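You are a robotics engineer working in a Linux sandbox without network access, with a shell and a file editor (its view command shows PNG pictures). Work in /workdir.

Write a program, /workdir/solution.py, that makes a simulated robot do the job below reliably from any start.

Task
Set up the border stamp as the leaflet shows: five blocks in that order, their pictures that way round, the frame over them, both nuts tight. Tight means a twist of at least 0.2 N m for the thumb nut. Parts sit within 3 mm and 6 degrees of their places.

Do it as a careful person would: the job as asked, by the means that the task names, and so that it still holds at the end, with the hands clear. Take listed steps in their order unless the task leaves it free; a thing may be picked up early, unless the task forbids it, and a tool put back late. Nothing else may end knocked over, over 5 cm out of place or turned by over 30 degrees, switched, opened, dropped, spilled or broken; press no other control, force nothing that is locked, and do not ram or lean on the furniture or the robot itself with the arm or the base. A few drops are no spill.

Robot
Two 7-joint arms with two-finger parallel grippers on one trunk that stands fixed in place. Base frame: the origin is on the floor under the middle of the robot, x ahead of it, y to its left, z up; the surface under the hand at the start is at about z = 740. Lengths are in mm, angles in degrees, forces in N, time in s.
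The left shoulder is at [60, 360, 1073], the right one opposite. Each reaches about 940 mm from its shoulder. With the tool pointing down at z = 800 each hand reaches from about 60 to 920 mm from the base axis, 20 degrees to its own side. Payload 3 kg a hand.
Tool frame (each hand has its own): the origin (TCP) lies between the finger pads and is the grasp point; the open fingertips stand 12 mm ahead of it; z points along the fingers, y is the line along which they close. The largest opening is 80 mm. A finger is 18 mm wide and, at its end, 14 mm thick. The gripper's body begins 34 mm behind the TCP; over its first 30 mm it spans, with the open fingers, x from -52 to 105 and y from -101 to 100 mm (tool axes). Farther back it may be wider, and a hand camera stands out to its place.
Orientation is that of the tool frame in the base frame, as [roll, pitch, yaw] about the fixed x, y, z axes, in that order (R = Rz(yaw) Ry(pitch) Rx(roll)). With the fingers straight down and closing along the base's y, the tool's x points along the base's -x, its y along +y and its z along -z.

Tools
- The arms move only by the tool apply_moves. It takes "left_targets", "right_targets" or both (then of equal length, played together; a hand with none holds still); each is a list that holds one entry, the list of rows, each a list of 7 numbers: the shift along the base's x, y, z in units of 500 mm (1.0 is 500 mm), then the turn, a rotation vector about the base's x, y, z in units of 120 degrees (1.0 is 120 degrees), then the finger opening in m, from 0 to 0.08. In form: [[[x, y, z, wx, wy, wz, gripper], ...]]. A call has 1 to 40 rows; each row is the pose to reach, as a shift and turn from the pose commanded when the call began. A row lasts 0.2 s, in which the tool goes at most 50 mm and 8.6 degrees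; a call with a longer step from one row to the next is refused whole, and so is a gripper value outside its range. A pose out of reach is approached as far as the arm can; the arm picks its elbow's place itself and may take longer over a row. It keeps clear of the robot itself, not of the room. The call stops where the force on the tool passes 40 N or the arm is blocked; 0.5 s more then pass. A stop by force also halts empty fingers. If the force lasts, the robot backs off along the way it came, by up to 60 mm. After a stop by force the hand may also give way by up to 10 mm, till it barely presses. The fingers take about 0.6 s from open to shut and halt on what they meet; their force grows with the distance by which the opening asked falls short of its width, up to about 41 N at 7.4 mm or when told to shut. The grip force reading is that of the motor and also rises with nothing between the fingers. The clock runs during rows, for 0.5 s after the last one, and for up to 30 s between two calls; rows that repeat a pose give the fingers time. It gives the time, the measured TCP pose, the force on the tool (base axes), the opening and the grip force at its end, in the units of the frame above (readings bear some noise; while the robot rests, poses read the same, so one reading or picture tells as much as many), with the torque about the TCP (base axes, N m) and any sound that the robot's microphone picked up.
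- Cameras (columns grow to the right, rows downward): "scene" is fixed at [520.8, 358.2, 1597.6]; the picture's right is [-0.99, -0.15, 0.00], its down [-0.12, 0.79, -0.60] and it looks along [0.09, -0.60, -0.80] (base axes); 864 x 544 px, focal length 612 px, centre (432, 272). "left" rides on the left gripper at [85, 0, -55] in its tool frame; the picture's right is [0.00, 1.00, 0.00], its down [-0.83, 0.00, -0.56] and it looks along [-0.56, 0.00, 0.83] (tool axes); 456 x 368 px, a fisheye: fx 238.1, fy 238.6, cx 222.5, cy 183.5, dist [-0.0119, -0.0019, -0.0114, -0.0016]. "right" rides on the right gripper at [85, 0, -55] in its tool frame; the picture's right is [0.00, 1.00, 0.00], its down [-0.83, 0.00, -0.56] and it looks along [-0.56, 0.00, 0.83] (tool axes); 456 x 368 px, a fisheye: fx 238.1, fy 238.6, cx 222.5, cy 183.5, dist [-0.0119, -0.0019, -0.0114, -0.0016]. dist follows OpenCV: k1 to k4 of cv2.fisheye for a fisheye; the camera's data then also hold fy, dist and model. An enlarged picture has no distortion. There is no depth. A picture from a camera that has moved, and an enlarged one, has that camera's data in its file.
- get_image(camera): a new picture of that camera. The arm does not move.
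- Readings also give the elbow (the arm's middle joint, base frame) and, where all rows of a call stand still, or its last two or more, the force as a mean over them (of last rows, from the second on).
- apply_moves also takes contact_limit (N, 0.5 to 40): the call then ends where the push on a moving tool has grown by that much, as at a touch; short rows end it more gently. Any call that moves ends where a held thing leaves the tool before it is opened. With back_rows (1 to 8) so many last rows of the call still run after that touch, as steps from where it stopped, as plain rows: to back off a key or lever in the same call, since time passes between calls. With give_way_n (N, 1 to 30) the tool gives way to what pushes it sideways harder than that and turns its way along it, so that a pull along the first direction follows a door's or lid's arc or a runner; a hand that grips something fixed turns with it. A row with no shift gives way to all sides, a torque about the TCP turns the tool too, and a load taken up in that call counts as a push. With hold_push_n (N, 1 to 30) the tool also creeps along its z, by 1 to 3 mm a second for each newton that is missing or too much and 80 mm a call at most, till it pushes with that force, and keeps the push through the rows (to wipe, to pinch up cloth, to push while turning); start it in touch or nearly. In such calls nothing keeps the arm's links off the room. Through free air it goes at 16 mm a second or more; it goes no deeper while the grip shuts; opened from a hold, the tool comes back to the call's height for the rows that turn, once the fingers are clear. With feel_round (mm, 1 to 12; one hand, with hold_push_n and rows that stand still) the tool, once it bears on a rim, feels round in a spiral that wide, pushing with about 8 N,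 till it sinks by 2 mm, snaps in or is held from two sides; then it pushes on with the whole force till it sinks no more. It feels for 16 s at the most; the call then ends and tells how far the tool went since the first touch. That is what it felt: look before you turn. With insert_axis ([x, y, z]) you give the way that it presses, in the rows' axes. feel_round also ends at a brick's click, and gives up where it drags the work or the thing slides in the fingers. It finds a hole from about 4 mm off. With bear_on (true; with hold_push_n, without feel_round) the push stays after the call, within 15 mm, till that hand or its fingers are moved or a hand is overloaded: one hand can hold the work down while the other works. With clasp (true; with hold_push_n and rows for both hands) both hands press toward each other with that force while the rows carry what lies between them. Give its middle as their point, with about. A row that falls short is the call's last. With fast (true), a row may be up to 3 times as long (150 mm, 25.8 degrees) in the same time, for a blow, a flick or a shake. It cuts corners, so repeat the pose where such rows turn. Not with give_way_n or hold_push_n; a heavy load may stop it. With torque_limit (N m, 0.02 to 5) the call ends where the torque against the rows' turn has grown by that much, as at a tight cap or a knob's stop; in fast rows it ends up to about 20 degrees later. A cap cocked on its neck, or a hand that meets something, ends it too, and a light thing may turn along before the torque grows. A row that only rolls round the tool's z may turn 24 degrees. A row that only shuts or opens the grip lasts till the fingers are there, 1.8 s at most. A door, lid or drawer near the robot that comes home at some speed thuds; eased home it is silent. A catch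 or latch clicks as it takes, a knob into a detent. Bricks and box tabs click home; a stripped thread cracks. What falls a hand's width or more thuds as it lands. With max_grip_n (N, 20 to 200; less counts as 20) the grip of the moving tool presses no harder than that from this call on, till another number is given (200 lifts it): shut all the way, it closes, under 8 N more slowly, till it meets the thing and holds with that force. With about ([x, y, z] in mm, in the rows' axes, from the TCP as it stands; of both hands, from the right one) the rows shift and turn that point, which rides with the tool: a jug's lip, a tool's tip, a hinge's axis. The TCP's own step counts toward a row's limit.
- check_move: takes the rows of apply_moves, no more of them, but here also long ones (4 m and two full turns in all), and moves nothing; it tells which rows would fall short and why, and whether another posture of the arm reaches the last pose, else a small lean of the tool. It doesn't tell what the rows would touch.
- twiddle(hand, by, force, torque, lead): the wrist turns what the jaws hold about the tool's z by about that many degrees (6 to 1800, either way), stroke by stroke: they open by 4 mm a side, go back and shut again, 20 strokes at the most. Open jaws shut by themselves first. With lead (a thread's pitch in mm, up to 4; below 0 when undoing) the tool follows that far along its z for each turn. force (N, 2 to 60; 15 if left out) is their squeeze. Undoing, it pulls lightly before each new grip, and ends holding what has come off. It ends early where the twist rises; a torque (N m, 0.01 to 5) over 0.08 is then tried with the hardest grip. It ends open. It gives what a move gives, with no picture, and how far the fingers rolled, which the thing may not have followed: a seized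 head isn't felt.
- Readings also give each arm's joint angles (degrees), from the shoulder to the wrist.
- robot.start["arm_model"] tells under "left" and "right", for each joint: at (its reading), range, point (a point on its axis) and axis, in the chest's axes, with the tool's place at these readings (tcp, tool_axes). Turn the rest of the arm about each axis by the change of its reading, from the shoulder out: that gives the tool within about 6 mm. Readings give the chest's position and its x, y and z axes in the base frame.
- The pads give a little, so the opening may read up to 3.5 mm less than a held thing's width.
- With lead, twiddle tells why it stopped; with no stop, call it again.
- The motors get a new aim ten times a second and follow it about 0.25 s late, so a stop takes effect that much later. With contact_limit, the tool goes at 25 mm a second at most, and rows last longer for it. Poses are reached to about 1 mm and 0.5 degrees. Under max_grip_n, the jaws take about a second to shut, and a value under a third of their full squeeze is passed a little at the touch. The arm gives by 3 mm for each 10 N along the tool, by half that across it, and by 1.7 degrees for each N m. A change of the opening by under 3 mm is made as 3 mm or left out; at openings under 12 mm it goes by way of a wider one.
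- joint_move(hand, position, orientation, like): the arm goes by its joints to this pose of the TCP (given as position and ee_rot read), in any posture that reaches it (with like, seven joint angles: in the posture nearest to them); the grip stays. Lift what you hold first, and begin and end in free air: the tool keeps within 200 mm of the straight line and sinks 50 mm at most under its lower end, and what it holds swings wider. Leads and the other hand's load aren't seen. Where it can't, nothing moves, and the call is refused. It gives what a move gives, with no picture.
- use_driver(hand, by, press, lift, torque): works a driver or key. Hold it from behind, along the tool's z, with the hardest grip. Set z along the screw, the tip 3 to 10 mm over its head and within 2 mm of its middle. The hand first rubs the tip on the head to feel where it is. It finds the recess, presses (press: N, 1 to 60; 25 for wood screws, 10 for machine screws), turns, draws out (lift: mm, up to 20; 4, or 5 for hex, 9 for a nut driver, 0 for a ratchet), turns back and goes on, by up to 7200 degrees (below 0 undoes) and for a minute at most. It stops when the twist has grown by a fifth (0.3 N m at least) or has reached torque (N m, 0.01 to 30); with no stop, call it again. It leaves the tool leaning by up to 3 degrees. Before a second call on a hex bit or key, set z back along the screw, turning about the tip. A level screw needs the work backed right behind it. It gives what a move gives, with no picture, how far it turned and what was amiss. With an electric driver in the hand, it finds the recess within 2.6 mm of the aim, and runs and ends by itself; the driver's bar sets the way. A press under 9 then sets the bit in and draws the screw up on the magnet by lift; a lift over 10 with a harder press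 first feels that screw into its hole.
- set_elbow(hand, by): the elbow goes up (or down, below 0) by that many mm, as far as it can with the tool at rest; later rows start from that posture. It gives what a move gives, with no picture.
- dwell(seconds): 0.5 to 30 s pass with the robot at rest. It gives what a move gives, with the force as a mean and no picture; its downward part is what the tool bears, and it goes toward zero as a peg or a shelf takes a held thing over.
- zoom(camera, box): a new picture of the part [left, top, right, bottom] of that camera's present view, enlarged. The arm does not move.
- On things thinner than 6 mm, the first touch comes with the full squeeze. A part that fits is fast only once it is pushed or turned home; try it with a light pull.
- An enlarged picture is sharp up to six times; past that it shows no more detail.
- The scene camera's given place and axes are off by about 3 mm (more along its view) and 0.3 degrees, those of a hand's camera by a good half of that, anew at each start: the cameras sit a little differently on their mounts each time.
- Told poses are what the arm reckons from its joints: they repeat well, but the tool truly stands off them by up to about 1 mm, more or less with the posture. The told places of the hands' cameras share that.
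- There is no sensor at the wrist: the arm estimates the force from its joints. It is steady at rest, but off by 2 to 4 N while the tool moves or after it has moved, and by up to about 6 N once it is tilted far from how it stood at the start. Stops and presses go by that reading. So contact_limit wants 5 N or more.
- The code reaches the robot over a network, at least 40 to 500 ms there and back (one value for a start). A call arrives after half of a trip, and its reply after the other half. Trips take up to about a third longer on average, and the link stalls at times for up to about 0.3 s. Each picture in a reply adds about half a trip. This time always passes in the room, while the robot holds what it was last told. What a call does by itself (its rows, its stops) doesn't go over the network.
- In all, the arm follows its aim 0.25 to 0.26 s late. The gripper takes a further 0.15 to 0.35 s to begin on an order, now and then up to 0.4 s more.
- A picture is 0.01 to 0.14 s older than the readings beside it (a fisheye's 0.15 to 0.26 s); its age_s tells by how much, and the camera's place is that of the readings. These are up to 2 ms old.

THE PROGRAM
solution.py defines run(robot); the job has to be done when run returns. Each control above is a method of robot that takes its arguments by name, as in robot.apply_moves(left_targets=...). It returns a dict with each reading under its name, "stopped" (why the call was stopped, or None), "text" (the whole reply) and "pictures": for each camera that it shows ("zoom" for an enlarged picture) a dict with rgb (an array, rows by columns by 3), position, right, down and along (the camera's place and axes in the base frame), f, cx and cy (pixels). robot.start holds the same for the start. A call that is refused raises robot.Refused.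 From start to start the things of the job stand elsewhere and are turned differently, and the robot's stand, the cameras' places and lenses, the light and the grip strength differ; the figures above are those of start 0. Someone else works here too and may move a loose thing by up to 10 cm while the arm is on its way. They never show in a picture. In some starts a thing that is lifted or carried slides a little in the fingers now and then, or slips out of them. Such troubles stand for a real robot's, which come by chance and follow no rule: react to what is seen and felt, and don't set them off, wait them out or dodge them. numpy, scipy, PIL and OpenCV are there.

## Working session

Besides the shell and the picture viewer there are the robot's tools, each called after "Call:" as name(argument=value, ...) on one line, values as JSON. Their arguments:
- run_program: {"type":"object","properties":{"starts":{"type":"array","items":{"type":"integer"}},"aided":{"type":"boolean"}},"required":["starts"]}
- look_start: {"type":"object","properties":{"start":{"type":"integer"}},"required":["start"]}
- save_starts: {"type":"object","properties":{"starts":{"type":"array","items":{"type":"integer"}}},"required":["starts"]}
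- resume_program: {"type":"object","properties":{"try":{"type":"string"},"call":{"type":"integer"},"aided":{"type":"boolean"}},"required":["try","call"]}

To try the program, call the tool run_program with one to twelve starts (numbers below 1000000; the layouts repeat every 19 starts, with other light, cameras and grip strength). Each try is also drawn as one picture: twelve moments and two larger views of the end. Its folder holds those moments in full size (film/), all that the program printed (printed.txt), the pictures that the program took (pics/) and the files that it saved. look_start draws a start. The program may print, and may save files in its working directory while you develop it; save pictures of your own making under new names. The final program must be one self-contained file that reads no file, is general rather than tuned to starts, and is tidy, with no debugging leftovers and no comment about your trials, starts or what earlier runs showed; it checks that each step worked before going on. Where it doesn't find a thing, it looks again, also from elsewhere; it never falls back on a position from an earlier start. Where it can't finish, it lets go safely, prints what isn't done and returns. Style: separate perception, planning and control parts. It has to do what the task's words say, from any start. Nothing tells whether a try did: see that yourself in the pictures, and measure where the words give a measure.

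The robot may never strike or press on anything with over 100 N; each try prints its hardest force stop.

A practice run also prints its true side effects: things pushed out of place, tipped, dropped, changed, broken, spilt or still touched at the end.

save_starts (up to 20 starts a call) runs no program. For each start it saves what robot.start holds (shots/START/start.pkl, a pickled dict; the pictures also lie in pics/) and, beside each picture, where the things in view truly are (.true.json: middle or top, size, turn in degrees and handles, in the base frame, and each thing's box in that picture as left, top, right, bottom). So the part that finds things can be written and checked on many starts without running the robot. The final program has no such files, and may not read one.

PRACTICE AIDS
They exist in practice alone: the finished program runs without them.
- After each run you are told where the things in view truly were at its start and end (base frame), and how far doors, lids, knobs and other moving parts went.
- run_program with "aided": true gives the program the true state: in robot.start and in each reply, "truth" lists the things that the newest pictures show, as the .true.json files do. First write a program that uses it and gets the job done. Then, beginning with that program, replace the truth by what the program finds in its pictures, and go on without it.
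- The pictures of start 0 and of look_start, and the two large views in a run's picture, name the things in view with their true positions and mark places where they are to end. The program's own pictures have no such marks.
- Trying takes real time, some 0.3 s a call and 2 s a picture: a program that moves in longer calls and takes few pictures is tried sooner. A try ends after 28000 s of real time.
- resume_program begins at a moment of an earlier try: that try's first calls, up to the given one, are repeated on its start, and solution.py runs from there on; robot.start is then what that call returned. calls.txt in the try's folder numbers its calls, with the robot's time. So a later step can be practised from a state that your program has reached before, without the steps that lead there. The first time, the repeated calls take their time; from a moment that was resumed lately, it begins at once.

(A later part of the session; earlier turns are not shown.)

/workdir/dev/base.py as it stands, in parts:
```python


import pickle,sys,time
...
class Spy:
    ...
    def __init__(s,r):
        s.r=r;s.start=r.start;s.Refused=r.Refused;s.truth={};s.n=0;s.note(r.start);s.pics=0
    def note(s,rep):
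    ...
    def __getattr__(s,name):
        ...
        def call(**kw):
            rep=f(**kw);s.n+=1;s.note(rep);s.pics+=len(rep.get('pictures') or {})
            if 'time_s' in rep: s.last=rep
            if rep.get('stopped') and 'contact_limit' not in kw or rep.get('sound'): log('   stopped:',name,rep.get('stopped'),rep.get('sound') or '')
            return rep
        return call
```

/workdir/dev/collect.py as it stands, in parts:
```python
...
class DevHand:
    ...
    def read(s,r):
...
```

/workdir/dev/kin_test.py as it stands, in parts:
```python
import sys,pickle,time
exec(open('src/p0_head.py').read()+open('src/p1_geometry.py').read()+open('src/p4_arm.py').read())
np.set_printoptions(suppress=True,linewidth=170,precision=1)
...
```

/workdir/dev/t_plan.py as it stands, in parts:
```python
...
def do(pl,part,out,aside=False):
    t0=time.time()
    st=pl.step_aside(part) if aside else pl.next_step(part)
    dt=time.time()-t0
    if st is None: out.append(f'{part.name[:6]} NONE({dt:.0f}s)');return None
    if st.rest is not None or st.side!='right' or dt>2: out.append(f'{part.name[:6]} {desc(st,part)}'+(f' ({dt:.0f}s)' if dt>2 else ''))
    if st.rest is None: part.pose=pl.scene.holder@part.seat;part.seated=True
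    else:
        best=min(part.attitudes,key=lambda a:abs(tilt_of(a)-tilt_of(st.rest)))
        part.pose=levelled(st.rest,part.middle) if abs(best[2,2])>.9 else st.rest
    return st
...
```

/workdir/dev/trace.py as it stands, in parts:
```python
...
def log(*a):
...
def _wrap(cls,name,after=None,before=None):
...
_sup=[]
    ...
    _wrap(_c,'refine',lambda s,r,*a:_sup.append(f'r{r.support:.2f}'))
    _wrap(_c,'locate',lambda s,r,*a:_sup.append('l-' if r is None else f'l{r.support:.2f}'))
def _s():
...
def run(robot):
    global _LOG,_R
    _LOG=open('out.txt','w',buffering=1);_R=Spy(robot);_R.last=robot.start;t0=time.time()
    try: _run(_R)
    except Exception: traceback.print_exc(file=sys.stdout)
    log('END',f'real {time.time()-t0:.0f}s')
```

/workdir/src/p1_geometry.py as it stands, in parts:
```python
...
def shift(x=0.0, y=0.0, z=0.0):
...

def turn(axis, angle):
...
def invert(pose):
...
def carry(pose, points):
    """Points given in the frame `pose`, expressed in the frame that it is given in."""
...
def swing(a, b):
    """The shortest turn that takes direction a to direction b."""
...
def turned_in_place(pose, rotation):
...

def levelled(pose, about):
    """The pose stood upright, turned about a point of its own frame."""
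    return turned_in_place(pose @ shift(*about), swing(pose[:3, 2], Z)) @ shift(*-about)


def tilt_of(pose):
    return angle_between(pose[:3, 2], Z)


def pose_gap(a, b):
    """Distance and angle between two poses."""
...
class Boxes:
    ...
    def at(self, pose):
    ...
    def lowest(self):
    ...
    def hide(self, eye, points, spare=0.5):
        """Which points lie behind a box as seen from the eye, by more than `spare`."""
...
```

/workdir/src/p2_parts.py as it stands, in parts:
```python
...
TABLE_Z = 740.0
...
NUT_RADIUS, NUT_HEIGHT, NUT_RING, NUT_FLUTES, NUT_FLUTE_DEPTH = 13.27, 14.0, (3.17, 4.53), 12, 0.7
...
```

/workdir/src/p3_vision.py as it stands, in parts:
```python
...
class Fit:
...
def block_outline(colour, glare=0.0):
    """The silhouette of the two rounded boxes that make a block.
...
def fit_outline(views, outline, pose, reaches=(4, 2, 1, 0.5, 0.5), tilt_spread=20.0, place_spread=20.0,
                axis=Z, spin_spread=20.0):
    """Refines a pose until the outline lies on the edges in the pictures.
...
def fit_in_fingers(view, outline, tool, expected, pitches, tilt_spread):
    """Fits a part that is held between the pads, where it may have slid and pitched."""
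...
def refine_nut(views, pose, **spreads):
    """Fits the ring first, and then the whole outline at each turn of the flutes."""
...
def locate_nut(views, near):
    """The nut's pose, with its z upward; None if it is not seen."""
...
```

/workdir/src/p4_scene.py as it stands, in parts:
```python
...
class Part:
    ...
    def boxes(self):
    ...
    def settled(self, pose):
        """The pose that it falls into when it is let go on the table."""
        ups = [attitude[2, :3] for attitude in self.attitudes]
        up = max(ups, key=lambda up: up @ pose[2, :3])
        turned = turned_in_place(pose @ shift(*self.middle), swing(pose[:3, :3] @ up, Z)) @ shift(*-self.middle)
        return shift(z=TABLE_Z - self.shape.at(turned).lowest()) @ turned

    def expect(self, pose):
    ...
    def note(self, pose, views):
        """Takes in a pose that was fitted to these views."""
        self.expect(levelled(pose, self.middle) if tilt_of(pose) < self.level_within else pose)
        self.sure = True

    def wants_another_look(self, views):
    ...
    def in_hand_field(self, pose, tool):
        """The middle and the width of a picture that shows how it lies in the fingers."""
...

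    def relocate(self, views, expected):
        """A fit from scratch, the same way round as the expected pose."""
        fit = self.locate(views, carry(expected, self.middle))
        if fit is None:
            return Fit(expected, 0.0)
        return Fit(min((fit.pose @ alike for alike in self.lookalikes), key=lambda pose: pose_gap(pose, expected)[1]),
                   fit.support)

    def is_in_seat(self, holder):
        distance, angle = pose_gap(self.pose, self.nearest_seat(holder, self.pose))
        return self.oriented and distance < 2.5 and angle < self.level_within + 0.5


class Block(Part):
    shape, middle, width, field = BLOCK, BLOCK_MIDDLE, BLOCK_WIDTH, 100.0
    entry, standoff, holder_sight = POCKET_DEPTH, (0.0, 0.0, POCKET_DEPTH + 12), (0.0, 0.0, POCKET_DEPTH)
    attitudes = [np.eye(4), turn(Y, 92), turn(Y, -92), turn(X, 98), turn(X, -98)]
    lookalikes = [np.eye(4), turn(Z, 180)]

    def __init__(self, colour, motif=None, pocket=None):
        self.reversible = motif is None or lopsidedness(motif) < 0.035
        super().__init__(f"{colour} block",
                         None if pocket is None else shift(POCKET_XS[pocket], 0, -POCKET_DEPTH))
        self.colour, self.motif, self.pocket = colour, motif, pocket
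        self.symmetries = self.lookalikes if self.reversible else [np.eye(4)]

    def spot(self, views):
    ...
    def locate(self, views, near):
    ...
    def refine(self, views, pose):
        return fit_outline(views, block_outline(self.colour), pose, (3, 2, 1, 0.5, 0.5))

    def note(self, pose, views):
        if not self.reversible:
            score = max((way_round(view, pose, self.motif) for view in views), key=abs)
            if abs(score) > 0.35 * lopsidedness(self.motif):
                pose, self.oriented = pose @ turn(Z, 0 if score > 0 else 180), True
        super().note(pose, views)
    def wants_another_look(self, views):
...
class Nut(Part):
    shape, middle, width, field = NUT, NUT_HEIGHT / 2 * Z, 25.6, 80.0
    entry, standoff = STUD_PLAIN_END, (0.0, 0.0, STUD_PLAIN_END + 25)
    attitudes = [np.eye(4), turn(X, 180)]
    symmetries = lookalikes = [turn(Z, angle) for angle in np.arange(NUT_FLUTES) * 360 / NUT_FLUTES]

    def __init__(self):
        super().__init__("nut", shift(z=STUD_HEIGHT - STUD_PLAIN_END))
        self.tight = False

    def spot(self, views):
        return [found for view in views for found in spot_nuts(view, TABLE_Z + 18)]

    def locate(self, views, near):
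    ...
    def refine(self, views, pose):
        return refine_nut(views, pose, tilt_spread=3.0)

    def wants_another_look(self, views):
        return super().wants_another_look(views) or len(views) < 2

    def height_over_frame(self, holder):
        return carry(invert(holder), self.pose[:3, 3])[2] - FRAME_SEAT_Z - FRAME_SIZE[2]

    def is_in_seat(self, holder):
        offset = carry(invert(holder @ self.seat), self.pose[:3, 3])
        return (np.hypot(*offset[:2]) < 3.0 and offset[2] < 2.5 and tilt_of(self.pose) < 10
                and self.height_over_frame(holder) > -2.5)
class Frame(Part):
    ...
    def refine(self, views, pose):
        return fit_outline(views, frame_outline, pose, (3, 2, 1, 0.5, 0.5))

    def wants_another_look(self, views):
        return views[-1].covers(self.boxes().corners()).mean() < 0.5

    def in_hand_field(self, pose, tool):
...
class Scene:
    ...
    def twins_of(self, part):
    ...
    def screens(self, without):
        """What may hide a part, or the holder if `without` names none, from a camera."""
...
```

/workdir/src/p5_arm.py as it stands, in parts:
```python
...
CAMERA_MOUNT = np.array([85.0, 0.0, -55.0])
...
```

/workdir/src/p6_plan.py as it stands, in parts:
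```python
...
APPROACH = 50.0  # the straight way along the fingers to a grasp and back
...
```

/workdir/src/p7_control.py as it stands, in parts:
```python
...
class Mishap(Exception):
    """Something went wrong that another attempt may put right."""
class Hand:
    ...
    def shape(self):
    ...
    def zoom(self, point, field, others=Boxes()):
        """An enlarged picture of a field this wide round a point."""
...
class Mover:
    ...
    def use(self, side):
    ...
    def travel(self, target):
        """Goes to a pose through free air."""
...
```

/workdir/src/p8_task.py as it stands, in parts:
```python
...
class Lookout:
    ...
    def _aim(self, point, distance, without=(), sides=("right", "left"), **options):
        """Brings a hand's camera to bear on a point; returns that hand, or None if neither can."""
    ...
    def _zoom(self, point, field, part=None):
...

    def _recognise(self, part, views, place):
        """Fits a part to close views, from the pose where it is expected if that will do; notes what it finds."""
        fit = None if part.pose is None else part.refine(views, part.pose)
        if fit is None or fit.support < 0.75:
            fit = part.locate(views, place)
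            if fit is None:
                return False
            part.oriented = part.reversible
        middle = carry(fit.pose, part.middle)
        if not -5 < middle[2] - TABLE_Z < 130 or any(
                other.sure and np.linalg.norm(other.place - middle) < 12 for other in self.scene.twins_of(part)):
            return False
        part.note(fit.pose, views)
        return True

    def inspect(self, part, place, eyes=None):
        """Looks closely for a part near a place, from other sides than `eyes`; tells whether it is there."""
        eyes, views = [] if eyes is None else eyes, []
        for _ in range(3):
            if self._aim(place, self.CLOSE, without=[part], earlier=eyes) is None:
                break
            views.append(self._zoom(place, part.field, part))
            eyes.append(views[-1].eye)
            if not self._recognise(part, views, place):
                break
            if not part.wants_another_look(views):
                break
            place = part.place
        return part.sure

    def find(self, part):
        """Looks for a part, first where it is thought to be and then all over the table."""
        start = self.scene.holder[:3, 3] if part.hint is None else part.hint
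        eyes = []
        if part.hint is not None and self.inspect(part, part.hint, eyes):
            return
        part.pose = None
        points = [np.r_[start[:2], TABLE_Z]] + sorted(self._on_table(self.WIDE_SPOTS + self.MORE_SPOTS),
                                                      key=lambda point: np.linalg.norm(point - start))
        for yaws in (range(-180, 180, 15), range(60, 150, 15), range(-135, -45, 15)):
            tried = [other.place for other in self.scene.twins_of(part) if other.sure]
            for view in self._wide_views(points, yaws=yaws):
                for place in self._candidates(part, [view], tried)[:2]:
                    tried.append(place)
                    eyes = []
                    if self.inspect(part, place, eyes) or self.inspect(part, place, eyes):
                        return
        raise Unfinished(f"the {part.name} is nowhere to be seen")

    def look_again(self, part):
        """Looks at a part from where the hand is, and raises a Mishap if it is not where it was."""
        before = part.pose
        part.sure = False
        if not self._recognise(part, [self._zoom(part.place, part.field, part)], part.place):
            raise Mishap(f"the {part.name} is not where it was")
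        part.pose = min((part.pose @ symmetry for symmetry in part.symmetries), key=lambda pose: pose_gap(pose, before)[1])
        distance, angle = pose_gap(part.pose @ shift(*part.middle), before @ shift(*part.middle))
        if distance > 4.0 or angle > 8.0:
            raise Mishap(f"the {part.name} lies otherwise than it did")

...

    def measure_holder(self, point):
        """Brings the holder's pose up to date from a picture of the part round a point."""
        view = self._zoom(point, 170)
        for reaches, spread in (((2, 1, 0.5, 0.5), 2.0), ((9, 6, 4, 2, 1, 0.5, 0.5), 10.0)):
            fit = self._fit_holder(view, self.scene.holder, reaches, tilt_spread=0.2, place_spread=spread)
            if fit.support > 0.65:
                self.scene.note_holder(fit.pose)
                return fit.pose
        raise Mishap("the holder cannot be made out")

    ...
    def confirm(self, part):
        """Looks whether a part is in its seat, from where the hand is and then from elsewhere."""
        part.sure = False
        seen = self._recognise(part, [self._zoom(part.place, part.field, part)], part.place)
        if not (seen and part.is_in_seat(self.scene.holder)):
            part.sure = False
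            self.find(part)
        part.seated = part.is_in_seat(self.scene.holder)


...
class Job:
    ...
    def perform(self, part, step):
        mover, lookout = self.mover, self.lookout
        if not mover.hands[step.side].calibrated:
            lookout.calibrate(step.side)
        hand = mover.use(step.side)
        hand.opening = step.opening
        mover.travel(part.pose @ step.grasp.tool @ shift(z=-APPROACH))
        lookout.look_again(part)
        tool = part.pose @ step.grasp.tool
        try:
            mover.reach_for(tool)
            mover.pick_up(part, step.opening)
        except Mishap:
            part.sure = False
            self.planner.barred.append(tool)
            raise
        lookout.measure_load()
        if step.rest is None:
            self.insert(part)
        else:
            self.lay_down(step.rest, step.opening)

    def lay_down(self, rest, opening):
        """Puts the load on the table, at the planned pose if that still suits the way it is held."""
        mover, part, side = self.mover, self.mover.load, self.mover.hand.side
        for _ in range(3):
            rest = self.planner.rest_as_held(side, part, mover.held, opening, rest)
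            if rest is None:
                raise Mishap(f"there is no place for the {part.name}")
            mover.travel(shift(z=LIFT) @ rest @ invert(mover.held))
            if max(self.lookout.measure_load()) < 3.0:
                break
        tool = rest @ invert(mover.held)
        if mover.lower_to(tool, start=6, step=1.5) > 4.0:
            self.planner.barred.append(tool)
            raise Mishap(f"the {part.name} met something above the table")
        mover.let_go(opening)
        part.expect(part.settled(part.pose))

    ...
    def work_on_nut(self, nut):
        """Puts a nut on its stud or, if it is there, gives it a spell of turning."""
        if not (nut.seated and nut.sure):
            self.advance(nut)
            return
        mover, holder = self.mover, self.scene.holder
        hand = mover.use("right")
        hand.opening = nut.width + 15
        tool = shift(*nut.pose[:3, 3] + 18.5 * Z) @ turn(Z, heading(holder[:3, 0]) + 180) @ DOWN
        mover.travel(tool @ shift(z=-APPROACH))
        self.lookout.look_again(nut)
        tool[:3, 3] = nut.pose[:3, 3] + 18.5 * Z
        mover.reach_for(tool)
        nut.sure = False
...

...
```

```bash
cd /workdir && python3 - <<'EOF'
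p='src/p4_scene.py';s=open(p).read()
old=s[s.index("    def relocate("):s.index("    def is_in_seat(")]
s=s.replace(old,'')
s=s.replace('''        return fit_outline(views, block_outline(self.colour), pose, (3, 2, 1, 0.5, 0.5))
''','''        return fit_outline(views, block_outline(self.colour), pose, (3, 2, 1, 0.5, 0.5))

    def fit_held(self, view, tool, expected):
        across = max(np.r_[expected[:3, :3].T, -expected[:3, :3].T], key=lambda axis: axis @ tool[:3, 1])
        squared = turned_about(expected, swing(across, tool[:3, 1]), self.middle)
        return fit_in_fingers(view, block_outline(self.colour, glare=35), tool, squared, range(-32, 33, 8), 0.3)
''')
s=s.replace('''        return refine_nut(views, pose, tilt_spread=3.0)
''','''        return refine_nut(views, pose, tilt_spread=3.0)

    def fit_held(self, view, tool, expected):
        fit = refine_nut([view], expected, tilt_spread=3.0)
        afresh = locate_nut([view], carry(expected, self.middle)) if fit.support < 0.85 else None
        if afresh is None or afresh.support < fit.support + 0.04:
            return fit
        poses = [afresh.pose @ flip @ symmetry for symmetry in self.symmetries
                 for flip in (np.eye(4), shift(z=NUT_HEIGHT) @ turn(X, 180))]
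        return Fit(min(poses, key=lambda pose: pose_gap(pose, expected)[1]), afresh.support)
''')
s=s.replace('''        return fit_outline(views, frame_outline, pose, (3, 2, 1, 0.5, 0.5))
''','''        return fit_outline(views, frame_outline, pose, (3, 2, 1, 0.5, 0.5))

    def fit_held(self, view, tool, expected):
        return fit_in_fingers(view, frame_outline, tool, expected, range(-15, 16, 3), 10.0)
''')
s=s.replace("    lookalikes = [np.eye(4), turn(Z, 180)]\n","").replace("self.symmetries = self.lookalikes if self.reversible else [np.eye(4)]","self.symmetries = [np.eye(4), turn(Z, 180)] if self.reversible else [np.eye(4)]").replace("symmetries = lookalikes = ","symmetries = ")
s=s.replace("turned = turned_in_place(pose @ shift(*self.middle), swing(pose[:3, :3] @ up, Z)) @ shift(*-self.middle)","turned = turned_about(pose, swing(pose[:3, :3] @ up, Z), self.middle)")
s=s.replace("self.expect(levelled(pose, self.middle) if tilt_of(pose) < self.level_within else pose)","level = tilt_of(pose) < self.level_within\n        self.expect(turned_about(pose, swing(pose[:3, 2], Z), self.middle) if level else pose)")
open(p,'w').write(s)
p='src/p1_geometry.py';s=open(p).read()
old=s[s.index("def levelled("):s.index("def tilt_of(")]
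s=s.replace(old,'''def turned_about(pose, rotation, point):
    """The pose turned about a point of its own frame."""
    return turned_in_place(pose @ shift(*point), rotation) @ shift(*-point)


''')
open(p,'w').write(s)
p='src/p8_task.py';s=open(p).read()
old=s[s.index("    def _recognise("):s.index("    def find(self")]
s=s.replace(old,'''    def _recognise(self, part, views, place):
        """Fits a part to close views, from the pose where it is expected if that will do; tells if it is there."""
        part.sure = False
        fit = None if part.pose is None else part.refine(views, part.pose)
        afresh = fit is None or fit.support < 0.8
        if afresh:
            fit = part.locate(views, place)
        if fit is None or not -4 < part.shape.at(fit.pose).lowest() - TABLE_Z < 100:
            return False
        if any(other.sure and np.linalg.norm(other.place - carry(fit.pose, part.middle)) < 12
               for other in self.scene.twins_of(part)):
            return False
        part.oriented = part.reversible or (part.oriented and not afresh)
        part.note(fit.pose, views)
        return True

    def inspect(self, part, place, eyes=None):
        """Looks closely for a part near a place, from other sides than `eyes`; tells whether it is there."""
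        eyes, views = [] if eyes is None else eyes, []
        part.sure = False
        while len(views) < 3 and self._aim(place, self.CLOSE, without=[part], earlier=eyes):
            views.append(self._zoom(place, part.field, part))
            eyes.append(views[-1].eye)
            if not self._recognise(part, views, place) or not part.wants_another_look(views):
                break
            place = part.place
        return part.sure

''')
old=s[s.index("    def look_again("):s.index("    def measure_holder(")]
s=s.replace(old,'''    def approach(self, part, side, ready):
        """Takes a hand to the pose before a grasp, and raises a Mishap if the part has moved meanwhile."""
        before, corners = part.pose, part.boxes().corners().reshape(-1, 3)
        in_sight = self.scene.screens(without=[part]).hide(carry(ready, CAMERA_MOUNT), corners, 15).mean() < 0.35
        if not in_sight:
            self.inspect(part, part.place)
        self.mover.use(side)
        self.mover.travel(ready)
        if in_sight:
            self._recognise(part, [self._zoom(part.place, part.field, part)], part.place)
        if not part.sure:
            raise Mishap(f"the {part.name} is not where it was")
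        part.pose = min((part.pose @ symmetry for symmetry in part.symmetries), key=lambda pose: pose_gap(pose, before)[1])
        distance, angle = pose_gap(part.pose @ shift(*part.middle), before @ shift(*part.middle))
        if distance > 4.0 or angle > 8.0:
            raise Mishap(f"the {part.name} lies otherwise than it did")

    def measure_load(self):
        """Sees how the load lies in the fingers; returns by how much that has changed."""
        mover, part, tool = self.mover, self.mover.load, self.mover.hand.pose
        expected = tool @ mover.held
        fit = part.fit_held(mover.hand.zoom(*part.in_hand_field(expected, tool)), tool, expected)
        if fit.support < 0.7:
            raise Mishap(f"the {part.name} cannot be made out in the fingers")
        part.pose, mover.held = fit.pose, invert(tool) @ fit.pose
        return pose_gap(fit.pose, expected)

''')
s=s.replace('''        part.sure = False
        seen = self._recognise(part, [self._zoom(part.place, part.field, part)], part.place)
        if not (seen and part.is_in_seat(self.scene.holder)):
            part.sure = False
            self.find(part)''','''        seen = self._recognise(part, [self._zoom(part.place, part.field, part)], part.place)
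        if not (seen and part.is_in_seat(self.scene.holder)):
            self.find(part)''')
s=s.replace('''        hand = mover.use(step.side)
        hand.opening = step.opening
        mover.travel(part.pose @ step.grasp.tool @ shift(z=-APPROACH))
        lookout.look_again(part)
''','''        mover.hands[step.side].opening = step.opening
        lookout.approach(part, step.side, part.pose @ step.grasp.tool @ shift(z=-APPROACH))
''')
s=s.replace('''        mover.travel(tool @ shift(z=-APPROACH))
        self.lookout.look_again(nut)
''','''        self.lookout.approach(nut, "right", tool @ shift(z=-APPROACH))
''')
s=s.replace("start=6, step=1.5) > 4.0:","start=6, step=1.5) > 9.0:")
s=s.replace('''            if max(self.lookout.measure_load()) < 3.0:
                break
''','''            try:
                if max(self.lookout.measure_load()) < 3.0:
                    break
            except Mishap:
                break
''')
open(p,'w').write(s)

p='dev/base.py';s=open(p).read()
s=s.replace("            if 'time_s' in rep: s.last=rep\n","""            if 'time_s' in rep: s.last=rep
            for cam,pic in (rep.get('pictures') or {}).items():
                side=kw.get('camera');L=s.last
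                s.meta.append(dict(k=s.pics,n=s.n,cam=cam,side=side,tool=None if side=='scene' else (L[side+'_position'],L[side+'_ee_rot'],L[side+'_width']),truth=rep.get('truth')))
""").replace("s.pics=0","s.pics=0;s.meta=[]")
open(p,'w').write(s)
p='dev/trace.py';s=open(p).read()
s=s.replace("    _wrap(_c,'locate'","    _wrap(_c,'fit_held',lambda s,r,*a:_sup.append(f'h{r.support:.2f}'))\n    _wrap(_c,'locate'")
s=s.replace("    log('END'","    pickle.dump(_R.meta,open('meta.pkl','wb'))\n    log('END'")
open(p,'w').write(s)
EOF
sed -i 's/part.pose=levelled(st.rest,part.middle) if abs(best\[2,2\])>.9 else st.rest/part.pose=part.settled(st.rest)/' dev/t_plan.py
python3 build.py dev/base.py dev/trace.py && python3 -c "import solution"
```

```text
(no output)
```

Call:
run_program(starts=[0,3,4,10,16,18], aided=true)

```text
start 0: the program ran to its end; ended at 962 s after 422 calls; force stops 3, the hardest at 59 N; side effects: none; picture: runs/019_start0/film.png
truly, at the start (base frame, mm): orange carrot block middle [732.0, -254.0, 767.0], turned -67.0 degrees; yellow flower block middle [755.0, -51.0, 767.0], turned 174.0 degrees; pink rabbit block middle [669.0, -468.0, 767.0], turned -167.0 degrees; blue egg block middle [666.0, 19.0, 767.0], turned 66.0 degrees; red heart block middle [744.0, 77.0, 767.0], turned -151.0 degrees; clamp frame middle [566.0, -149.0, 759.0], turned -90.0 degrees; thumb nut middle [547.0, 72.0, 754.0], turned -133.0 degrees; thumb nut middle [765.0, -402.0, 754.0], turned 77.0 degrees; green star block middle [653.0, -329.0, 767.0], turned -90.0 degrees; stamp holder middle [648.0, -149.0, 779.0], turned -90.0 degrees; stamp kit board middle [648.0, -149.0, 763.0], turned -90.0 degrees
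truly, at the end (base frame, mm): orange carrot block middle [520.0, -87.0, 842.0], turned -77.0 degrees; yellow flower block middle [525.0, -112.0, 836.0], turned -77.0 degrees; pink rabbit block middle [531.0, -137.0, 830.0], turned -77.0 degrees; blue egg block middle [537.0, -161.0, 824.0], turned -77.0 degrees; red heart block middle [542.0, -186.0, 819.0], turned -77.0 degrees; clamp frame middle [531.0, -135.0, 821.0], turned -77.0 degrees; thumb nut middle [510.0, -41.0, 853.0], turned -58.0 degrees; thumb nut middle [552.0, -231.0, 808.0], turned 127.0 degrees; green star block middle [572.0, -328.0, 767.0], turned -82.0 degrees; stamp holder middle [531.0, -130.0, 805.0], turned -77.0 degrees; stamp kit board middle [542.0, -150.0, 763.0], turned -82.0 degrees
Trying again, as the left nut cannot be seated as it lies in the fingers.
Trying again, as the hand was stopped on its way: stopped in row 5 (right hand): the force on the tool passed its limit at 47 N (the readings are from after the stop); the commanded pose is now the measured one.
Trying again, as the hand was stopped on its way: stopped in row 3 (right hand): the force on the tool passed its limit at 59 N (the readings are from after the stop); the commanded pose is now the measured one.
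Trying again, as the hand was stopped on its way: stopped in row 3 (right hand): the force on the tool passed its limit at 43 N (the readings are from after the stop); the commanded pose is now the measured one.
Giving up: could not put the left nut down.
Not done: the left nut is not in its place; the left nut is not tight.

start 3: the program ran to its end; ended at 1392 s after 530 calls; force stops 0; side effects: none; picture: runs/019_start3/film.png
truly, at the start (base frame, mm): orange carrot block middle [794.0, -333.0, 767.0], turned 74.0 degrees; yellow flower block middle [769.0, -206.0, 767.0], turned -1.0 degrees; pink rabbit block middle [759.0, -409.0, 767.0], turned 12.0 degrees; blue egg block middle [717.0, 212.0, 751.0], turned 117.0 degrees; red heart block middle [789.0, 23.0, 767.0], turned -18.0 degrees; clamp frame middle [616.0, -149.0, 759.0], turned -90.0 degrees; thumb nut middle [675.0, 81.0, 754.0], turned -147.0 degrees; thumb nut middle [587.0, -339.0, 754.0], turned 124.0 degrees; green star block middle [703.0, -329.0, 767.0], turned -90.0 degrees; stamp holder middle [698.0, -149.0, 779.0], turned -90.0 degrees; stamp kit board middle [698.0, -149.0, 763.0], turned -90.0 degrees
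truly, at the end (base frame, mm): orange carrot block middle [699.0, -98.0, 805.0], turned -90.0 degrees; yellow flower block middle [698.0, -124.0, 805.0], turned 90.0 degrees; pink rabbit block middle [698.0, -150.0, 805.0], turned -90.0 degrees; blue egg block middle [698.0, -176.0, 805.0], turned -90.0 degrees; red heart block middle [698.0, -202.0, 805.0], turned -90.0 degrees; clamp frame middle [698.0, -150.0, 795.0], turned -90.0 degrees; thumb nut middle [699.0, -50.0, 805.0], turned -100.0 degrees; thumb nut middle [698.0, -250.0, 805.0], turned 162.0 degrees; green star block middle [703.0, -330.0, 767.0], turned -90.0 degrees
Trying again, as the blue block lies otherwise than it did.
Trying again, as the red block lies otherwise than it did.
Trying again, as the hand cannot get at the red block.
The stamp is set up and both nuts are tight.

start 4: the program ran to its end; ended at 640 s after 340 calls; force stops 0; side effects: none; picture: runs/019_start4/film.png
truly, at the start (base frame, mm): orange carrot block middle [712.0, -325.0, 767.0], turned 47.0 degrees; yellow flower block middle [715.0, 120.0, 767.0], turned -45.0 degrees; pink rabbit block middle [544.0, -439.0, 767.0], turned -117.0 degrees; blue egg block middle [746.0, -87.0, 767.0], turned 88.0 degrees; red heart block middle [809.0, -148.0, 751.0], turned 151.0 degrees; clamp frame middle [566.0, -199.0, 759.0], turned -90.0 degrees; thumb nut middle [578.0, 8.0, 754.0], turned -111.0 degrees; thumb nut middle [597.0, -442.0, 754.0], turned 159.0 degrees; green star block middle [653.0, -379.0, 767.0], turned -90.0 degrees; stamp holder middle [648.0, -199.0, 779.0], turned -90.0 degrees; stamp kit board middle [648.0, -199.0, 763.0], turned -90.0 degrees
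truly, at the end (base frame, mm): orange carrot block middle [648.0, -146.0, 805.0], turned -90.0 degrees; yellow flower block middle [649.0, -172.0, 805.0], turned -90.0 degrees; pink rabbit block middle [648.0, -199.0, 805.0], turned -90.0 degrees; blue egg block middle [648.0, -224.0, 805.0], turned -90.0 degrees; red heart block middle [809.0, -148.0, 751.0], turned 151.0 degrees; clamp frame middle [463.0, -198.0, 743.0], turned -90.0 degrees; thumb nut middle [578.0, 8.0, 754.0], turned -111.0 degrees; thumb nut middle [597.0, -442.0, 754.0], turned 159.0 degrees; green star block middle [653.0, -379.0, 767.0], turned -90.0 degrees; stamp holder middle [648.0, -199.0, 779.0], turned -90.0 degrees
Trying again, as there is no free way for the hand.
Trying again, as the hand cannot get at the red block.
Trying again, as the hand cannot get at the red block.
Trying again, as the hand cannot get at the red block.
Trying again, as the hand cannot get at the red block.
Trying again, as the hand cannot get at the red block.
Trying again, as the hand cannot get at the red block.
Trying again, as the hand cannot get at the red block.
Trying again, as the hand cannot get at the red block.
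Trying again, as the hand cannot get at the red block.
Trying again, as the hand cannot get at the red block.
Trying again, as the hand cannot get at the red block.
Trying again, as the hand cannot get at the red block.
Trying again, as the hand cannot get at the red block.
Trying again, as the hand cannot get at the red block.
Giving up: could not seat the red block.
Not done: the red block is not in its place; the frame is not in its place; the right nut is not in its place; the left nut is not in its place; the right nut is not tight; the left nut is not tight.

start 10: the program ran to its end; ended at 425 s after 307 calls; force stops 0; side effects: none; picture: runs/019_start10/film.png
truly, at the start (base frame, mm): orange carrot block middle [741.0, -418.0, 767.0], turned -152.0 degrees; yellow flower block middle [798.0, -183.0, 767.0], turned 2.0 degrees; pink rabbit block middle [762.0, -236.0, 767.0], turned 124.0 degrees; blue egg block middle [850.0, 32.0, 751.0], turned 36.0 degrees; red heart block middle [752.0, -178.0, 767.0], turned 56.0 degrees; clamp frame middle [616.0, -149.0, 759.0], turned -90.0 degrees; thumb nut middle [646.0, 130.0, 754.0], turned 47.0 degrees; thumb nut middle [701.0, -488.0, 748.0], turned 0.0 degrees; green star block middle [703.0, -329.0, 767.0], turned -90.0 degrees
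truly, at the end (base frame, mm): orange carrot block middle [697.0, -97.0, 805.0], turned -90.0 degrees; yellow flower block middle [698.0, -123.0, 805.0], turned -90.0 degrees; pink rabbit block middle [698.0, -149.0, 805.0], turned -90.0 degrees; blue egg block middle [850.0, 32.0, 751.0], turned 36.0 degrees; red heart block middle [752.0, -178.0, 767.0], turned 56.0 degrees; clamp frame middle [534.0, -149.0, 743.0], turned -89.0 degrees; thumb nut middle [646.0, 130.0, 754.0], turned 47.0 degrees; thumb nut middle [701.0, -488.0, 748.0], turned 0.0 degrees; green star block middle [703.0, -329.0, 767.0], turned -90.0 degrees
Trying again, as the frame has slipped out of the fingers.
Trying again, as the yellow block is not where it was.
Trying again, as the hand cannot get at the blue block.
Trying again, as the hand cannot get at the blue block.
Trying again, as the hand cannot get at the blue block.
Trying again, as the hand cannot get at the blue block.
Trying again, as the hand cannot get at the blue block.
Trying again, as the hand cannot get at the blue block.
Trying again, as the hand cannot get at the blue block.
Trying again, as the hand cannot get at the blue block.
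Trying again, as the hand cannot get at the blue block.
Trying again, as the hand cannot get at the blue block.
Trying again, as the hand cannot get at the blue block.
Trying again, as the hand cannot get at the blue block.
Trying again, as the hand cannot get at the blue block.
Trying again, as the hand cannot get at the blue block.
Giving up: could not seat the blue block.
Not done: the blue block is not in its place; the red block is not in its place; the frame is not in its place; the left nut is not in its place; the right nut is not in its place; the left nut is not tight; the right nut is not tight.

start 16: the program ran to its end; ended at 413 s after 204 calls; force stops 0; side effects: none; picture: runs/019_start16/film.png
truly, at the start (base frame, mm): orange carrot block middle [845.0, -271.0, 761.0], turned -91.0 degrees; yellow flower block middle [691.0, 106.0, 767.0], turned -84.0 degrees; pink rabbit block middle [748.0, -400.0, 767.0], turned -38.0 degrees; blue egg block middle [768.0, 117.0, 767.0], turned 158.0 degrees; red heart block middle [800.0, -99.0, 767.0], turned -16.0 degrees; clamp frame middle [616.0, -199.0, 759.0], turned -90.0 degrees; thumb nut middle [633.0, 10.0, 754.0], turned 71.0 degrees; thumb nut middle [775.0, -310.0, 754.0], turned 119.0 degrees; green star block middle [703.0, -379.0, 767.0], turned -90.0 degrees; stamp holder middle [698.0, -199.0, 779.0], turned -90.0 degrees; stamp kit board middle [698.0, -199.0, 763.0], turned -90.0 degrees
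truly, at the end (base frame, mm): orange carrot block middle [845.0, -271.0, 761.0], turned -91.0 degrees; yellow flower block middle [691.0, 106.0, 767.0], turned -84.0 degrees; pink rabbit block middle [748.0, -400.0, 767.0], turned -38.0 degrees; blue egg block middle [768.0, 117.0, 767.0], turned 158.0 degrees; red heart block middle [800.0, -99.0, 767.0], turned -16.0 degrees; clamp frame middle [513.0, -200.0, 743.0], turned -90.0 degrees; thumb nut middle [633.0, 10.0, 754.0], turned 71.0 degrees; thumb nut middle [775.0, -310.0, 754.0], turned 119.0 degrees; green star block middle [703.0, -379.0, 767.0], turned -90.0 degrees
Trying again, as the orange block is not where it was.
Trying again, as the orange block is not where it was.
Trying again, as the orange block is not where it was.
Trying again, as the orange block is not where it was.
Trying again, as the orange block is not where it was.
Trying again, as the orange block is not where it was.
Trying again, as the orange block is not where it was.
Trying again, as the orange block is not where it was.
Trying again, as the orange block is not where it was.
Trying again, as the orange block is not where it was.
Trying again, as the orange block is not where it was.
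Trying again, as the orange block is not where it was.
Trying again, as the orange block is not where it was.
Trying again, as the orange block is not where it was.
Trying again, as the orange block is not where it was.
Trying again, as the orange block is not where it was.
Giving up: could not seat the orange block.
Not done: the orange block is not in its place; the yellow block is not in its place; the pink block is not in its place; the blue block is not in its place; the red block is not in its place; the frame is not in its place; the right nut is not in its place; the left nut is not in its place; the right nut is not tight; the left nut is not tight.

start 18: the program ran to its end; ended at 466 s after 271 calls; force stops 0; side effects: none; picture: runs/019_start18/film.png
truly, at the start (base frame, mm): orange carrot block middle [834.0, -226.0, 763.0], turned -75.0 degrees; yellow flower block middle [836.0, -103.0, 760.0], turned 34.0 degrees; pink rabbit block middle [765.0, -257.0, 767.0], turned 73.0 degrees; blue egg block middle [852.0, 86.0, 751.0], turned -48.0 degrees; red heart block middle [786.0, -146.0, 767.0], turned 84.0 degrees; clamp frame middle [616.0, -149.0, 759.0], turned -90.0 degrees; thumb nut middle [607.0, 7.0, 754.0], turned -123.0 degrees; thumb nut middle [659.0, -372.0, 754.0], turned -103.0 degrees; stamp holder middle [698.0, -149.0, 779.0], turned -90.0 degrees; green star block middle [703.0, -329.0, 767.0], turned -90.0 degrees; stamp kit board middle [698.0, -149.0, 763.0], turned -90.0 degrees
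truly, at the end (base frame, mm): orange carrot block middle [698.0, -96.0, 805.0], turned -90.0 degrees; yellow flower block middle [698.0, -123.0, 805.0], turned 90.0 degrees; pink rabbit block middle [698.0, -148.0, 805.0], turned -90.0 degrees; blue egg block middle [852.0, 86.0, 751.0], turned -48.0 degrees; red heart block middle [786.0, -146.0, 767.0], turned 84.0 degrees; clamp frame middle [514.0, -150.0, 743.0], turned -90.0 degrees; thumb nut middle [607.0, 7.0, 754.0], turned -123.0 degrees; thumb nut middle [659.0, -372.0, 754.0], turned -103.0 degrees; green star block middle [703.0, -329.0, 767.0], turned -90.0 degrees
Trying again, as the hand cannot get at the blue block.
Trying again, as the hand cannot get at the blue block.
Trying again, as the hand cannot get at the blue block.
Trying again, as the hand cannot get at the blue block.
Trying again, as the hand cannot get at the blue block.
Trying again, as the hand cannot get at the blue block.
Trying again, as the hand cannot get at the blue block.
Trying again, as the hand cannot get at the blue block.
Trying again, as the hand cannot get at the blue block.
Trying again, as the hand cannot get at the blue block.
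Trying again, as the hand cannot get at the blue block.
Trying again, as the hand cannot get at the blue block.
Trying again, as the hand cannot get at the blue block.
Trying again, as the hand cannot get at the blue block.
Giving up: could not seat the blue block.
Not done: the blue block is not in its place; the red block is not in its place; the frame is not in its place; the left nut is not in its place; the right nut is not in its place; the left nut is not tight; the right nut is not tight.
```

```bash
cd /workdir; grep -h END runs/019_*/out.txt; tail -42 runs/019_start0/out.txt | cut -c1-210
```

```text
[422 p106 t962] END real 1952s
[307 p97 t425] END real 782s
[204 p70 t413] END real 621s
[271 p86 t466] END real 835s
[530 p136 t1392] END real 2586s
[340 p96 t639] END real 1080s
[306 p81 t570]  twiddle True [647.7 -47.9 816.5  -0.   -0.1 -64.7] ['fingers rolled: 1051.0', 'strokes: 9', 'stopped: the twist at the wrist rose to the torque asked for']
[310 p82 t574]  see left nut 1 r0.95 [647. -48. 806.] err[-0.5  1.5  0.8] yaw90 tilt0/0 
[313 p83 t583]  see left nut 2 r0.92 [648. -49. 804.] err[ 0.1  0.1 -1.3] yaw90 tilt0/0 
[313 p83 t583] STEP right nut right lean0 open41 seat
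[316 p84 t590]  see right nut 1 r0.96 [ 764. -401.  755.] err[-0.6  0.7  1.2] yaw-60 tilt0/0 
[323 p84 t600]  picked w 26.0
[324 p85 t600]  load h0.91 [ 1.2 29.2] err[-0.5 -0.2 -0. ] yaw-30 tilt1/0 w 26.0
[326 p86 t604]  load h0.90 [1.4 2.8] err[ 0.5  1.2 -1.1] yaw-28 tilt1/1 w 26.0
[331 p87 t609]  load h0.96 [0.6 2.4] err[ 0.4  0.6 -0.3] yaw-30 tilt0/0 w 26.0
[332 p88 t609]  stud [ 0.7 -0.7 -0.7]
[337 p88 t617]  lowered 0.4
[340 p89 t620]  see right nut 1 r0.93 [ 649. -250.  812.] err[ 0.6 -0.6  0.6] yaw-29 tilt0/0 
[342 p90 t621]  see right nut 1 r0.93 [ 649. -250.  812.] err[ 0.7 -0.7  1.2] yaw1 tilt0/0 
[348 p90 t694]  twiddle False [ 648.  -248.1  821.     0.2   -0.6 -119.9] ['fingers rolled: 1110.0', 'strokes: 7']
[352 p91 t699]  see right nut 1 r0.96 [ 648. -249.  807.] err[ 0.2  0.1 -0.7] yaw-120 tilt0/0 
[354 p92 t703]  see right nut 2 r0.94 [ 648. -249.  808.] err[ 0.2  0.3 -0.5] yaw-91 tilt0/0 
[356 p93 t706]  see right nut 1 r0.95 [ 648. -250.  809.] err[ 0.4 -1.1  1.4] yaw-60 tilt0/0 
[362 p93 t779]  twiddle False [ 647.9 -249.2  817.5    0.     0.1 -119.6] ['fingers rolled: 1110.0', 'strokes: 7']
[366 p94 t784]  see right nut 1 r0.95 [ 649. -247.  806.] err[0.8 1.7 1.1] yaw-120 tilt0/0 
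[369 p95 t793]  see right nut 2 r0.94 [ 649. -248.  804.] err[ 0.7  0.5 -0.6] yaw-120 tilt0/0 
[371 p96 t796]  see right nut 1 r0.96 [ 649. -251.  806.] err[ 1.  -1.5  1.2] yaw-121 tilt0/0 
[377 p96 t835]    stopped: twiddle the twist at the wrist rose to the torque asked for 
[377 p96 t835]  twiddle True [ 647.8 -248.8  818.4    0.2    0.4  -24.3] ['fingers rolled: 291.0', 'strokes: 4', 'stopped: the twist at the wrist rose to the torque asked for']
[381 p97 t839]  see right nut 1 r0.94 [ 648. -249.  805.] err[-0.3  0.1 -0.1] yaw-90 tilt0/0 
[383 p98 t843]  see right nut 2 r0.93 [ 648. -249.  804.] err[ 0.   0.1 -0.6] yaw-90 tilt0/0 
[385 p99 t845]  see left nut 1 r0.92 [648. -50. 806.] err[ 1.  -0.7  0.8] yaw90 tilt0/0 
[391 p99 t918]    stopped: twiddle the twist at the wrist rose to the torque asked for 
[391 p99 t918]  twiddle True [648.3 -49.5 816.7   0.4  -0.3  33.5] ['fingers rolled: 777.0', 'strokes: 7', 'stopped: the twist at the wrist rose to the torque asked for']
[395 p100 t922]  see left nut 1 r0.90 [649. -50. 805.] err[0.1 0.4 0.1] yaw120 tilt0/0 
[397 p101 t926]  see left nut 2 r0.82 [650. -49. 804.] err[ 0.5  0.9 -0.8] yaw120 tilt0/0 
[397 p101 t926] STEP left nut right lean0 open41 seat
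[399 p102 t929]  see left nut 1 r0.90 [649. -50. 805.] err[0.1 0.4 0.4] yaw120 tilt0/0 
[406 p102 t940]  picked w 26.0
[407 p103 t940]  load h0.82 [ 4.6 10. ] err[-3.9 -4.1  3.3] yaw120 tilt10/17 w 26.0
[409 p104 t942]  load h0.95 [ 4.8 21.4] err[ 0.4 -1.1  1.2] yaw148 tilt15/18 w 25.3
[411 p105 t944]  load h0.94 [0.5 9.5] err[-0.5 -2.2  2.4] yaw149 tilt8/20 w 25.3
[413 p106 t946]  load h0.95 [2.  5.6] err[ 1.4 -2.3  1.5] yaw149 tilt5/19 w 25.3
[413 p106 t946] MISHAP the left nut cannot be seated as it lies in the fingers
[414 p106 t948]    stopped: apply_moves stopped in row 5 (right hand): the force on the tool passed its limit at 47 N (the readings are from after the stop); the commanded pose is now the measured one 
[416 p106 t950]    stopped: apply_moves stopped in row 3 (right hand): the force on the tool passed its limit at 59 N (the readings are from after the stop); the commanded pose is now the measured one 
[418 p106 t953]    stopped: apply_moves stopped in row 3 (right hand): the force on the tool passed its limit at 43 N (the readings are from after the stop); the commanded pose is now the measured one 
[422 p106 t962] END real 1952s
```

```bash
cd /workdir && for d in runs/019_*; do echo $d $(stat -c %y $d/out.txt | cut -c12-19) $(stat -c %y $d/pics/000_left.png | cut -c12-19) $(stat -c %y $d/pics/004_right.png | cut -c12-19); done; grep -n "" runs/019_start0/out.txt | sed -n '58,102p' | cut -c1-190; echo; grep -E "twiddle [TF]|MISHAP|STEP|nut 2" runs/019_start3/out.txt | cut -c1-170
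```

```text
runs/019_start0 21:49:20 00:00:00 00:00:00
runs/019_start10 21:29:50 00:00:00 00:00:00
runs/019_start16 21:27:46 00:00:00 00:00:00
runs/019_start18 21:30:43 00:00:00 00:00:00
runs/019_start3 22:00:34 00:00:00 00:00:00
runs/019_start4 21:34:48 00:00:00 00:00:00
58:[163 p49 t232]  load h1.00 [1.2 4.2] err[-0.1  0.3 -0.9] yaw-0 tilt4/3 w 19.3
59:[165 p50 t234]  load h0.97 [0.9 1.2] err[-0.5  0.5  0.2] yaw0 tilt2/2 w 19.3
60:[170 p50 t243]  lowered -0.2
61:[174 p51 t248]  see blue block 1 r1.00 [462.  53. 759.] err[-0.9 -0.4  0. ] yaw0 tilt0/0 
62:[174 p51 t248] STEP blue block right lean0 open35 seat
63:[177 p52 t254]  see blue block 1 r1.00 [463.  53. 759.] err[ 0.2  0.5 -0.6] yaw-0 tilt0/0 
64:[184 p52 t265]  picked w 19.6
65:[185 p53 t265]  load h0.99 [0.8 0.6] err[ 0.3  0.8 -0.3] yaw0 tilt1/1 w 19.6
66:[188 p54 t271]  load h0.97 [1.  4.5] err[-0.   2.5 -1.1] yaw0 tilt4/1 w 19.6
67:[190 p55 t272]  load h0.98 [0.8 0.2] err[ 1.   2.8 -1.4] yaw-0 tilt0/4 w 19.3
68:[195 p56 t278]  load h1.00 [0.8 0.4] err[ 0.5  2.3 -1.4] yaw-0 tilt0/4 w 19.3
69:[196 p57 t278]  holder 0.67 [ 647.7 -147.   792.5] -89.8
70:[201 p57 t285]  lowered 0.3
71:[204 p58 t289]  see blue block 1 r1.00 [ 648. -173.  803.] err[-0.1  1.4 -1.7] yaw1 tilt0/0 
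72:[204 p58 t289] STEP red block right lean10 open35 seat
73:[206 p59 t292]  see red block 1 r0.98 [744.  78. 766.] err[ 0.   0.9 -0.6] yaw-1 tilt0/0 
74:[213 p59 t303]  picked w 19.6
75:[214 p60 t303]  load h1.00 [0.8 1. ] err[-0.1  0.4  0. ] yaw0 tilt1/0 w 19.6
76:[216 p61 t307]  load h1.00 [0.4 0.9] err[ 1.   0.7 -0.4] yaw0 tilt1/1 w 19.6
77:[221 p62 t313]  load h1.00 [0.1 0. ] err[ 1.1  0.8 -0. ] yaw0 tilt0/0 w 19.6
78:[222 p63 t313]  holder 0.74 [ 647.9 -146.8  792.8] -89.8
79:[227 p63 t320]  lowered -0.6
80:[230 p64 t324]  see red block 1 r0.92 [ 648. -199.  803.] err[ 1.3  1.  -1.2] yaw0 tilt0/0 
81:[232 p65 t327]  see frame 1 r1.00 [ 464. -148.  743.] err[ 0.9  0.8 -0.3] yaw-0 tilt0/0 
82:[232 p65 t327] STEP frame right lean0 open59 seat
83:[234 p66 t328]  see frame 1 r1.00 [ 464. -148.  742.] err[ 0.9  0.9 -0.7] yaw-0 tilt0/0 
84:[241 p66 t339]  picked w 43.0
85:[242 p67 t339]  load h0.99 [0.7 0.3] err[ 0.2  0.8 -0.2] yaw-0 tilt1/0 w 43.0
86:[244 p68 t341]  load h0.98 [0.4 0.4] err[ 0.1  1.4 -0.6] yaw-0 tilt1/0 w 43.0
87:[249 p69 t347]  load h0.98 [0.  0.6] err[ 0.8  1.3 -0.5] yaw-0 tilt1/1 w 43.0
88:[250 p70 t347]  holder 0.82 [ 647.5 -147.7  792.5] -89.5
89:[255 p70 t358]  lowered 0.2
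90:[258 p71 t362]  see frame 1 r0.99 [ 647. -148.  796.] err[-0.   1.4  0.8] yaw0 tilt0/0 
91:[258 p71 t362] STEP left nut right lean0 open41 seat
92:[260 p72 t366]  see left nut 1 r0.97 [546.  72. 755.] err[-1.2  0.2  0.8] yaw180 tilt0/0 
93:[267 p72 t376]  picked w 26.0
94:[268 p73 t376]  load h0.91 [ 1.  30.2] err[-0.9 -0.2 -0.4] yaw180 tilt2/2 w 26.0
95:[270 p74 t380]  load h0.94 [0.5 0.7] err[ 1.   0.3 -0.2] yaw-180 tilt1/1 w 26.0
96:[275 p75 t385]  load h0.94 [0.3 0.4] err[ 1.  -0.3 -0.1] yaw-180 tilt0/0 w 26.0
97:[276 p76 t385]  stud [ 1.  -0.  -0.1]
98:[281 p76 t392]  lowered 0.5
99:[284 p77 t396]  see left nut 1 r0.93 [648. -48. 812.] err[ 0.7 -0.3  1.1] yaw-179 tilt0/0 
100:[286 p78 t397]  see left nut 1 r0.95 [648. -49. 812.] err[ 1.  -0.5  1.3] yaw-179 tilt0/0 
101:[292 p78 t470]  twiddle False [ 647.5  -48.4  820.     0.    -0.3 -100.5] ['fingers rolled: 1090.0', 'strokes: 7']
102:[296 p79 t475]  see left nut 1 r0.98 [648. -47. 808.] err[-0.3  1.7  0.2] yaw60 tilt0/0 

[25 p12 t44]  see nut 2 r0.96 [ 588. -339.  754.] err[ 0.6 -0.1 -0.1] yaw-120 tilt0/0 
[39 p19 t65]  see nut 2 r0.98 [675.  81. 754.] err[ 0.4 -0.  -0.1] yaw150 tilt0/0 
[48 p24 t81] STEP frame right lean0 open59 rest[ 513. -149.  742.] tilt0
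[68 p27 t114] STEP orange block right lean10 open35 seat
[98 p34 t161] STEP orange block right lean0 open35 seat
[124 p40 t194] STEP yellow block right lean0 open35 seat
[152 p47 t235] STEP pink block right lean10 open35 seat
[181 p54 t278] STEP blue block left lean22 open35 rest[514. 151. 761.] tilt10
[188 p57 t292] MISHAP the blue block lies otherwise than it did
[189 p57 t294] STEP blue block left lean23 open35 rest[514. 151. 761.] tilt10
[211 p61 t334] STEP blue block right lean0 open35 seat
[237 p67 t372] STEP red block right lean20 open35 seat
[265 p74 t414] STEP red block right lean0 open35 seat
[267 p75 t415] MISHAP the red block lies otherwise than it did
[268 p75 t417] MISHAP the hand cannot get at the red block
[289 p83 t466] STEP frame right lean1 open59 seat
[315 p89 t507] STEP left nut right lean0 open41 seat
[360 p100 t574]  see left nut 2 r0.92 [697. -49. 811.] err[ 0.9  0.2 -0.3] yaw150 tilt0/0 
[368 p101 t652]  twiddle False [696.5 -49.4 820.9  -0.1  -0.2 -91.5] ['fingers rolled: 1080.0', 'strokes: 7']
[375 p103 t666]  see left nut 2 r0.94 [697. -50. 808.] err[ 0.  -0.6 -0.3] yaw59 tilt0/0 
[383 p104 t744]  twiddle False [697.1 -49.9 818.6  -0.   -0.7 -90.9] ['fingers rolled: 1080.0', 'strokes: 7']
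[389 p106 t753]  see left nut 2 r0.92 [698. -50. 804.] err[ 0.7 -0.7 -0.7] yaw59 tilt0/0 
[397 p107 t826]  twiddle False [697.9 -49.7 818.6  -0.2   0.1 -89.9] ['fingers rolled: 900.0', 'strokes: 6']
[404 p109 t840]  see left nut 2 r0.92 [699. -50. 804.] err[ 0.6 -0.5 -0.8] yaw149 tilt0/0 
[412 p110 t882]  twiddle True [698.7 -49.  818.3  -0.    0.2 -56.4] ['fingers rolled: 320.0', 'strokes: 4', 'stopped: the twist at the wrist rose to the torque asked for'
[418 p112 t891]  see left nut 2 r0.93 [700. -49. 805.] err[ 0.5 -0.5 -0.3] yaw90 tilt0/0 
[418 p112 t891] STEP right nut right lean0 open41 seat
[452 p119 t1003]  twiddle False [ 697.5 -249.7  821.8    0.1   -0.1 -120.9] ['fingers rolled: 1110.0', 'strokes: 7']
[458 p121 t1013]  see right nut 2 r0.94 [ 698. -250.  807.] err[ 0.1 -0.9 -0.7] yaw-120 tilt0/0 
[466 p122 t1091]  twiddle False [ 698.4 -249.8  819.1    0.2    0.7 -121.2] ['fingers rolled: 1110.0', 'strokes: 7']
[472 p124 t1100]  see right nut 2 r0.93 [ 699. -250.  804.] err[ 0.8  0.1 -0.5] yaw-150 tilt0/0 
[480 p125 t1174]  twiddle False [ 698.2 -249.8  818.1    0.6   -0.2 -119.8] ['fingers rolled: 930.0', 'strokes: 6']
[487 p127 t1188]  see right nut 2 r0.92 [ 698. -250.  804.] err[ 0.4 -0.2 -0.7] yaw-120 tilt0/0 
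[495 p128 t1238]  twiddle True [ 697.9 -250.9  818.2   -0.     0.1  -28.4] ['fingers rolled: 291.0', 'strokes: 5', 'stopped: the twist at the wrist rose to the torque ask
[501 p130 t1246]  see right nut 2 r0.94 [ 698. -251.  805.] err[ 0.3  0.2 -0.2] yaw-121 tilt0/0 
[509 p131 t1295]  twiddle True [698.7 -51.2 818.6   0.5  -0.1  64.9] ['fingers rolled: 202.0', 'strokes: 5', 'stopped: the twist at the wrist rose to the torque asked for
[515 p133 t1303]  see left nut 2 r0.93 [699. -51. 805.] err[ 0.2  0.2 -0.4] yaw120 tilt0/0 
[523 p134 t1380]  twiddle True [ 697.8 -250.4  818.2    0.4   -0.2   54.3] ['fingers rolled: 574.0', 'strokes: 8', 'stopped: the twist at the wrist rose to the torque ask
[529 p136 t1389]  see right nut 2 r0.90 [ 699. -250.  805.] err[ 1.1 -0.1 -0.3] yaw-150 tilt0/0 
```

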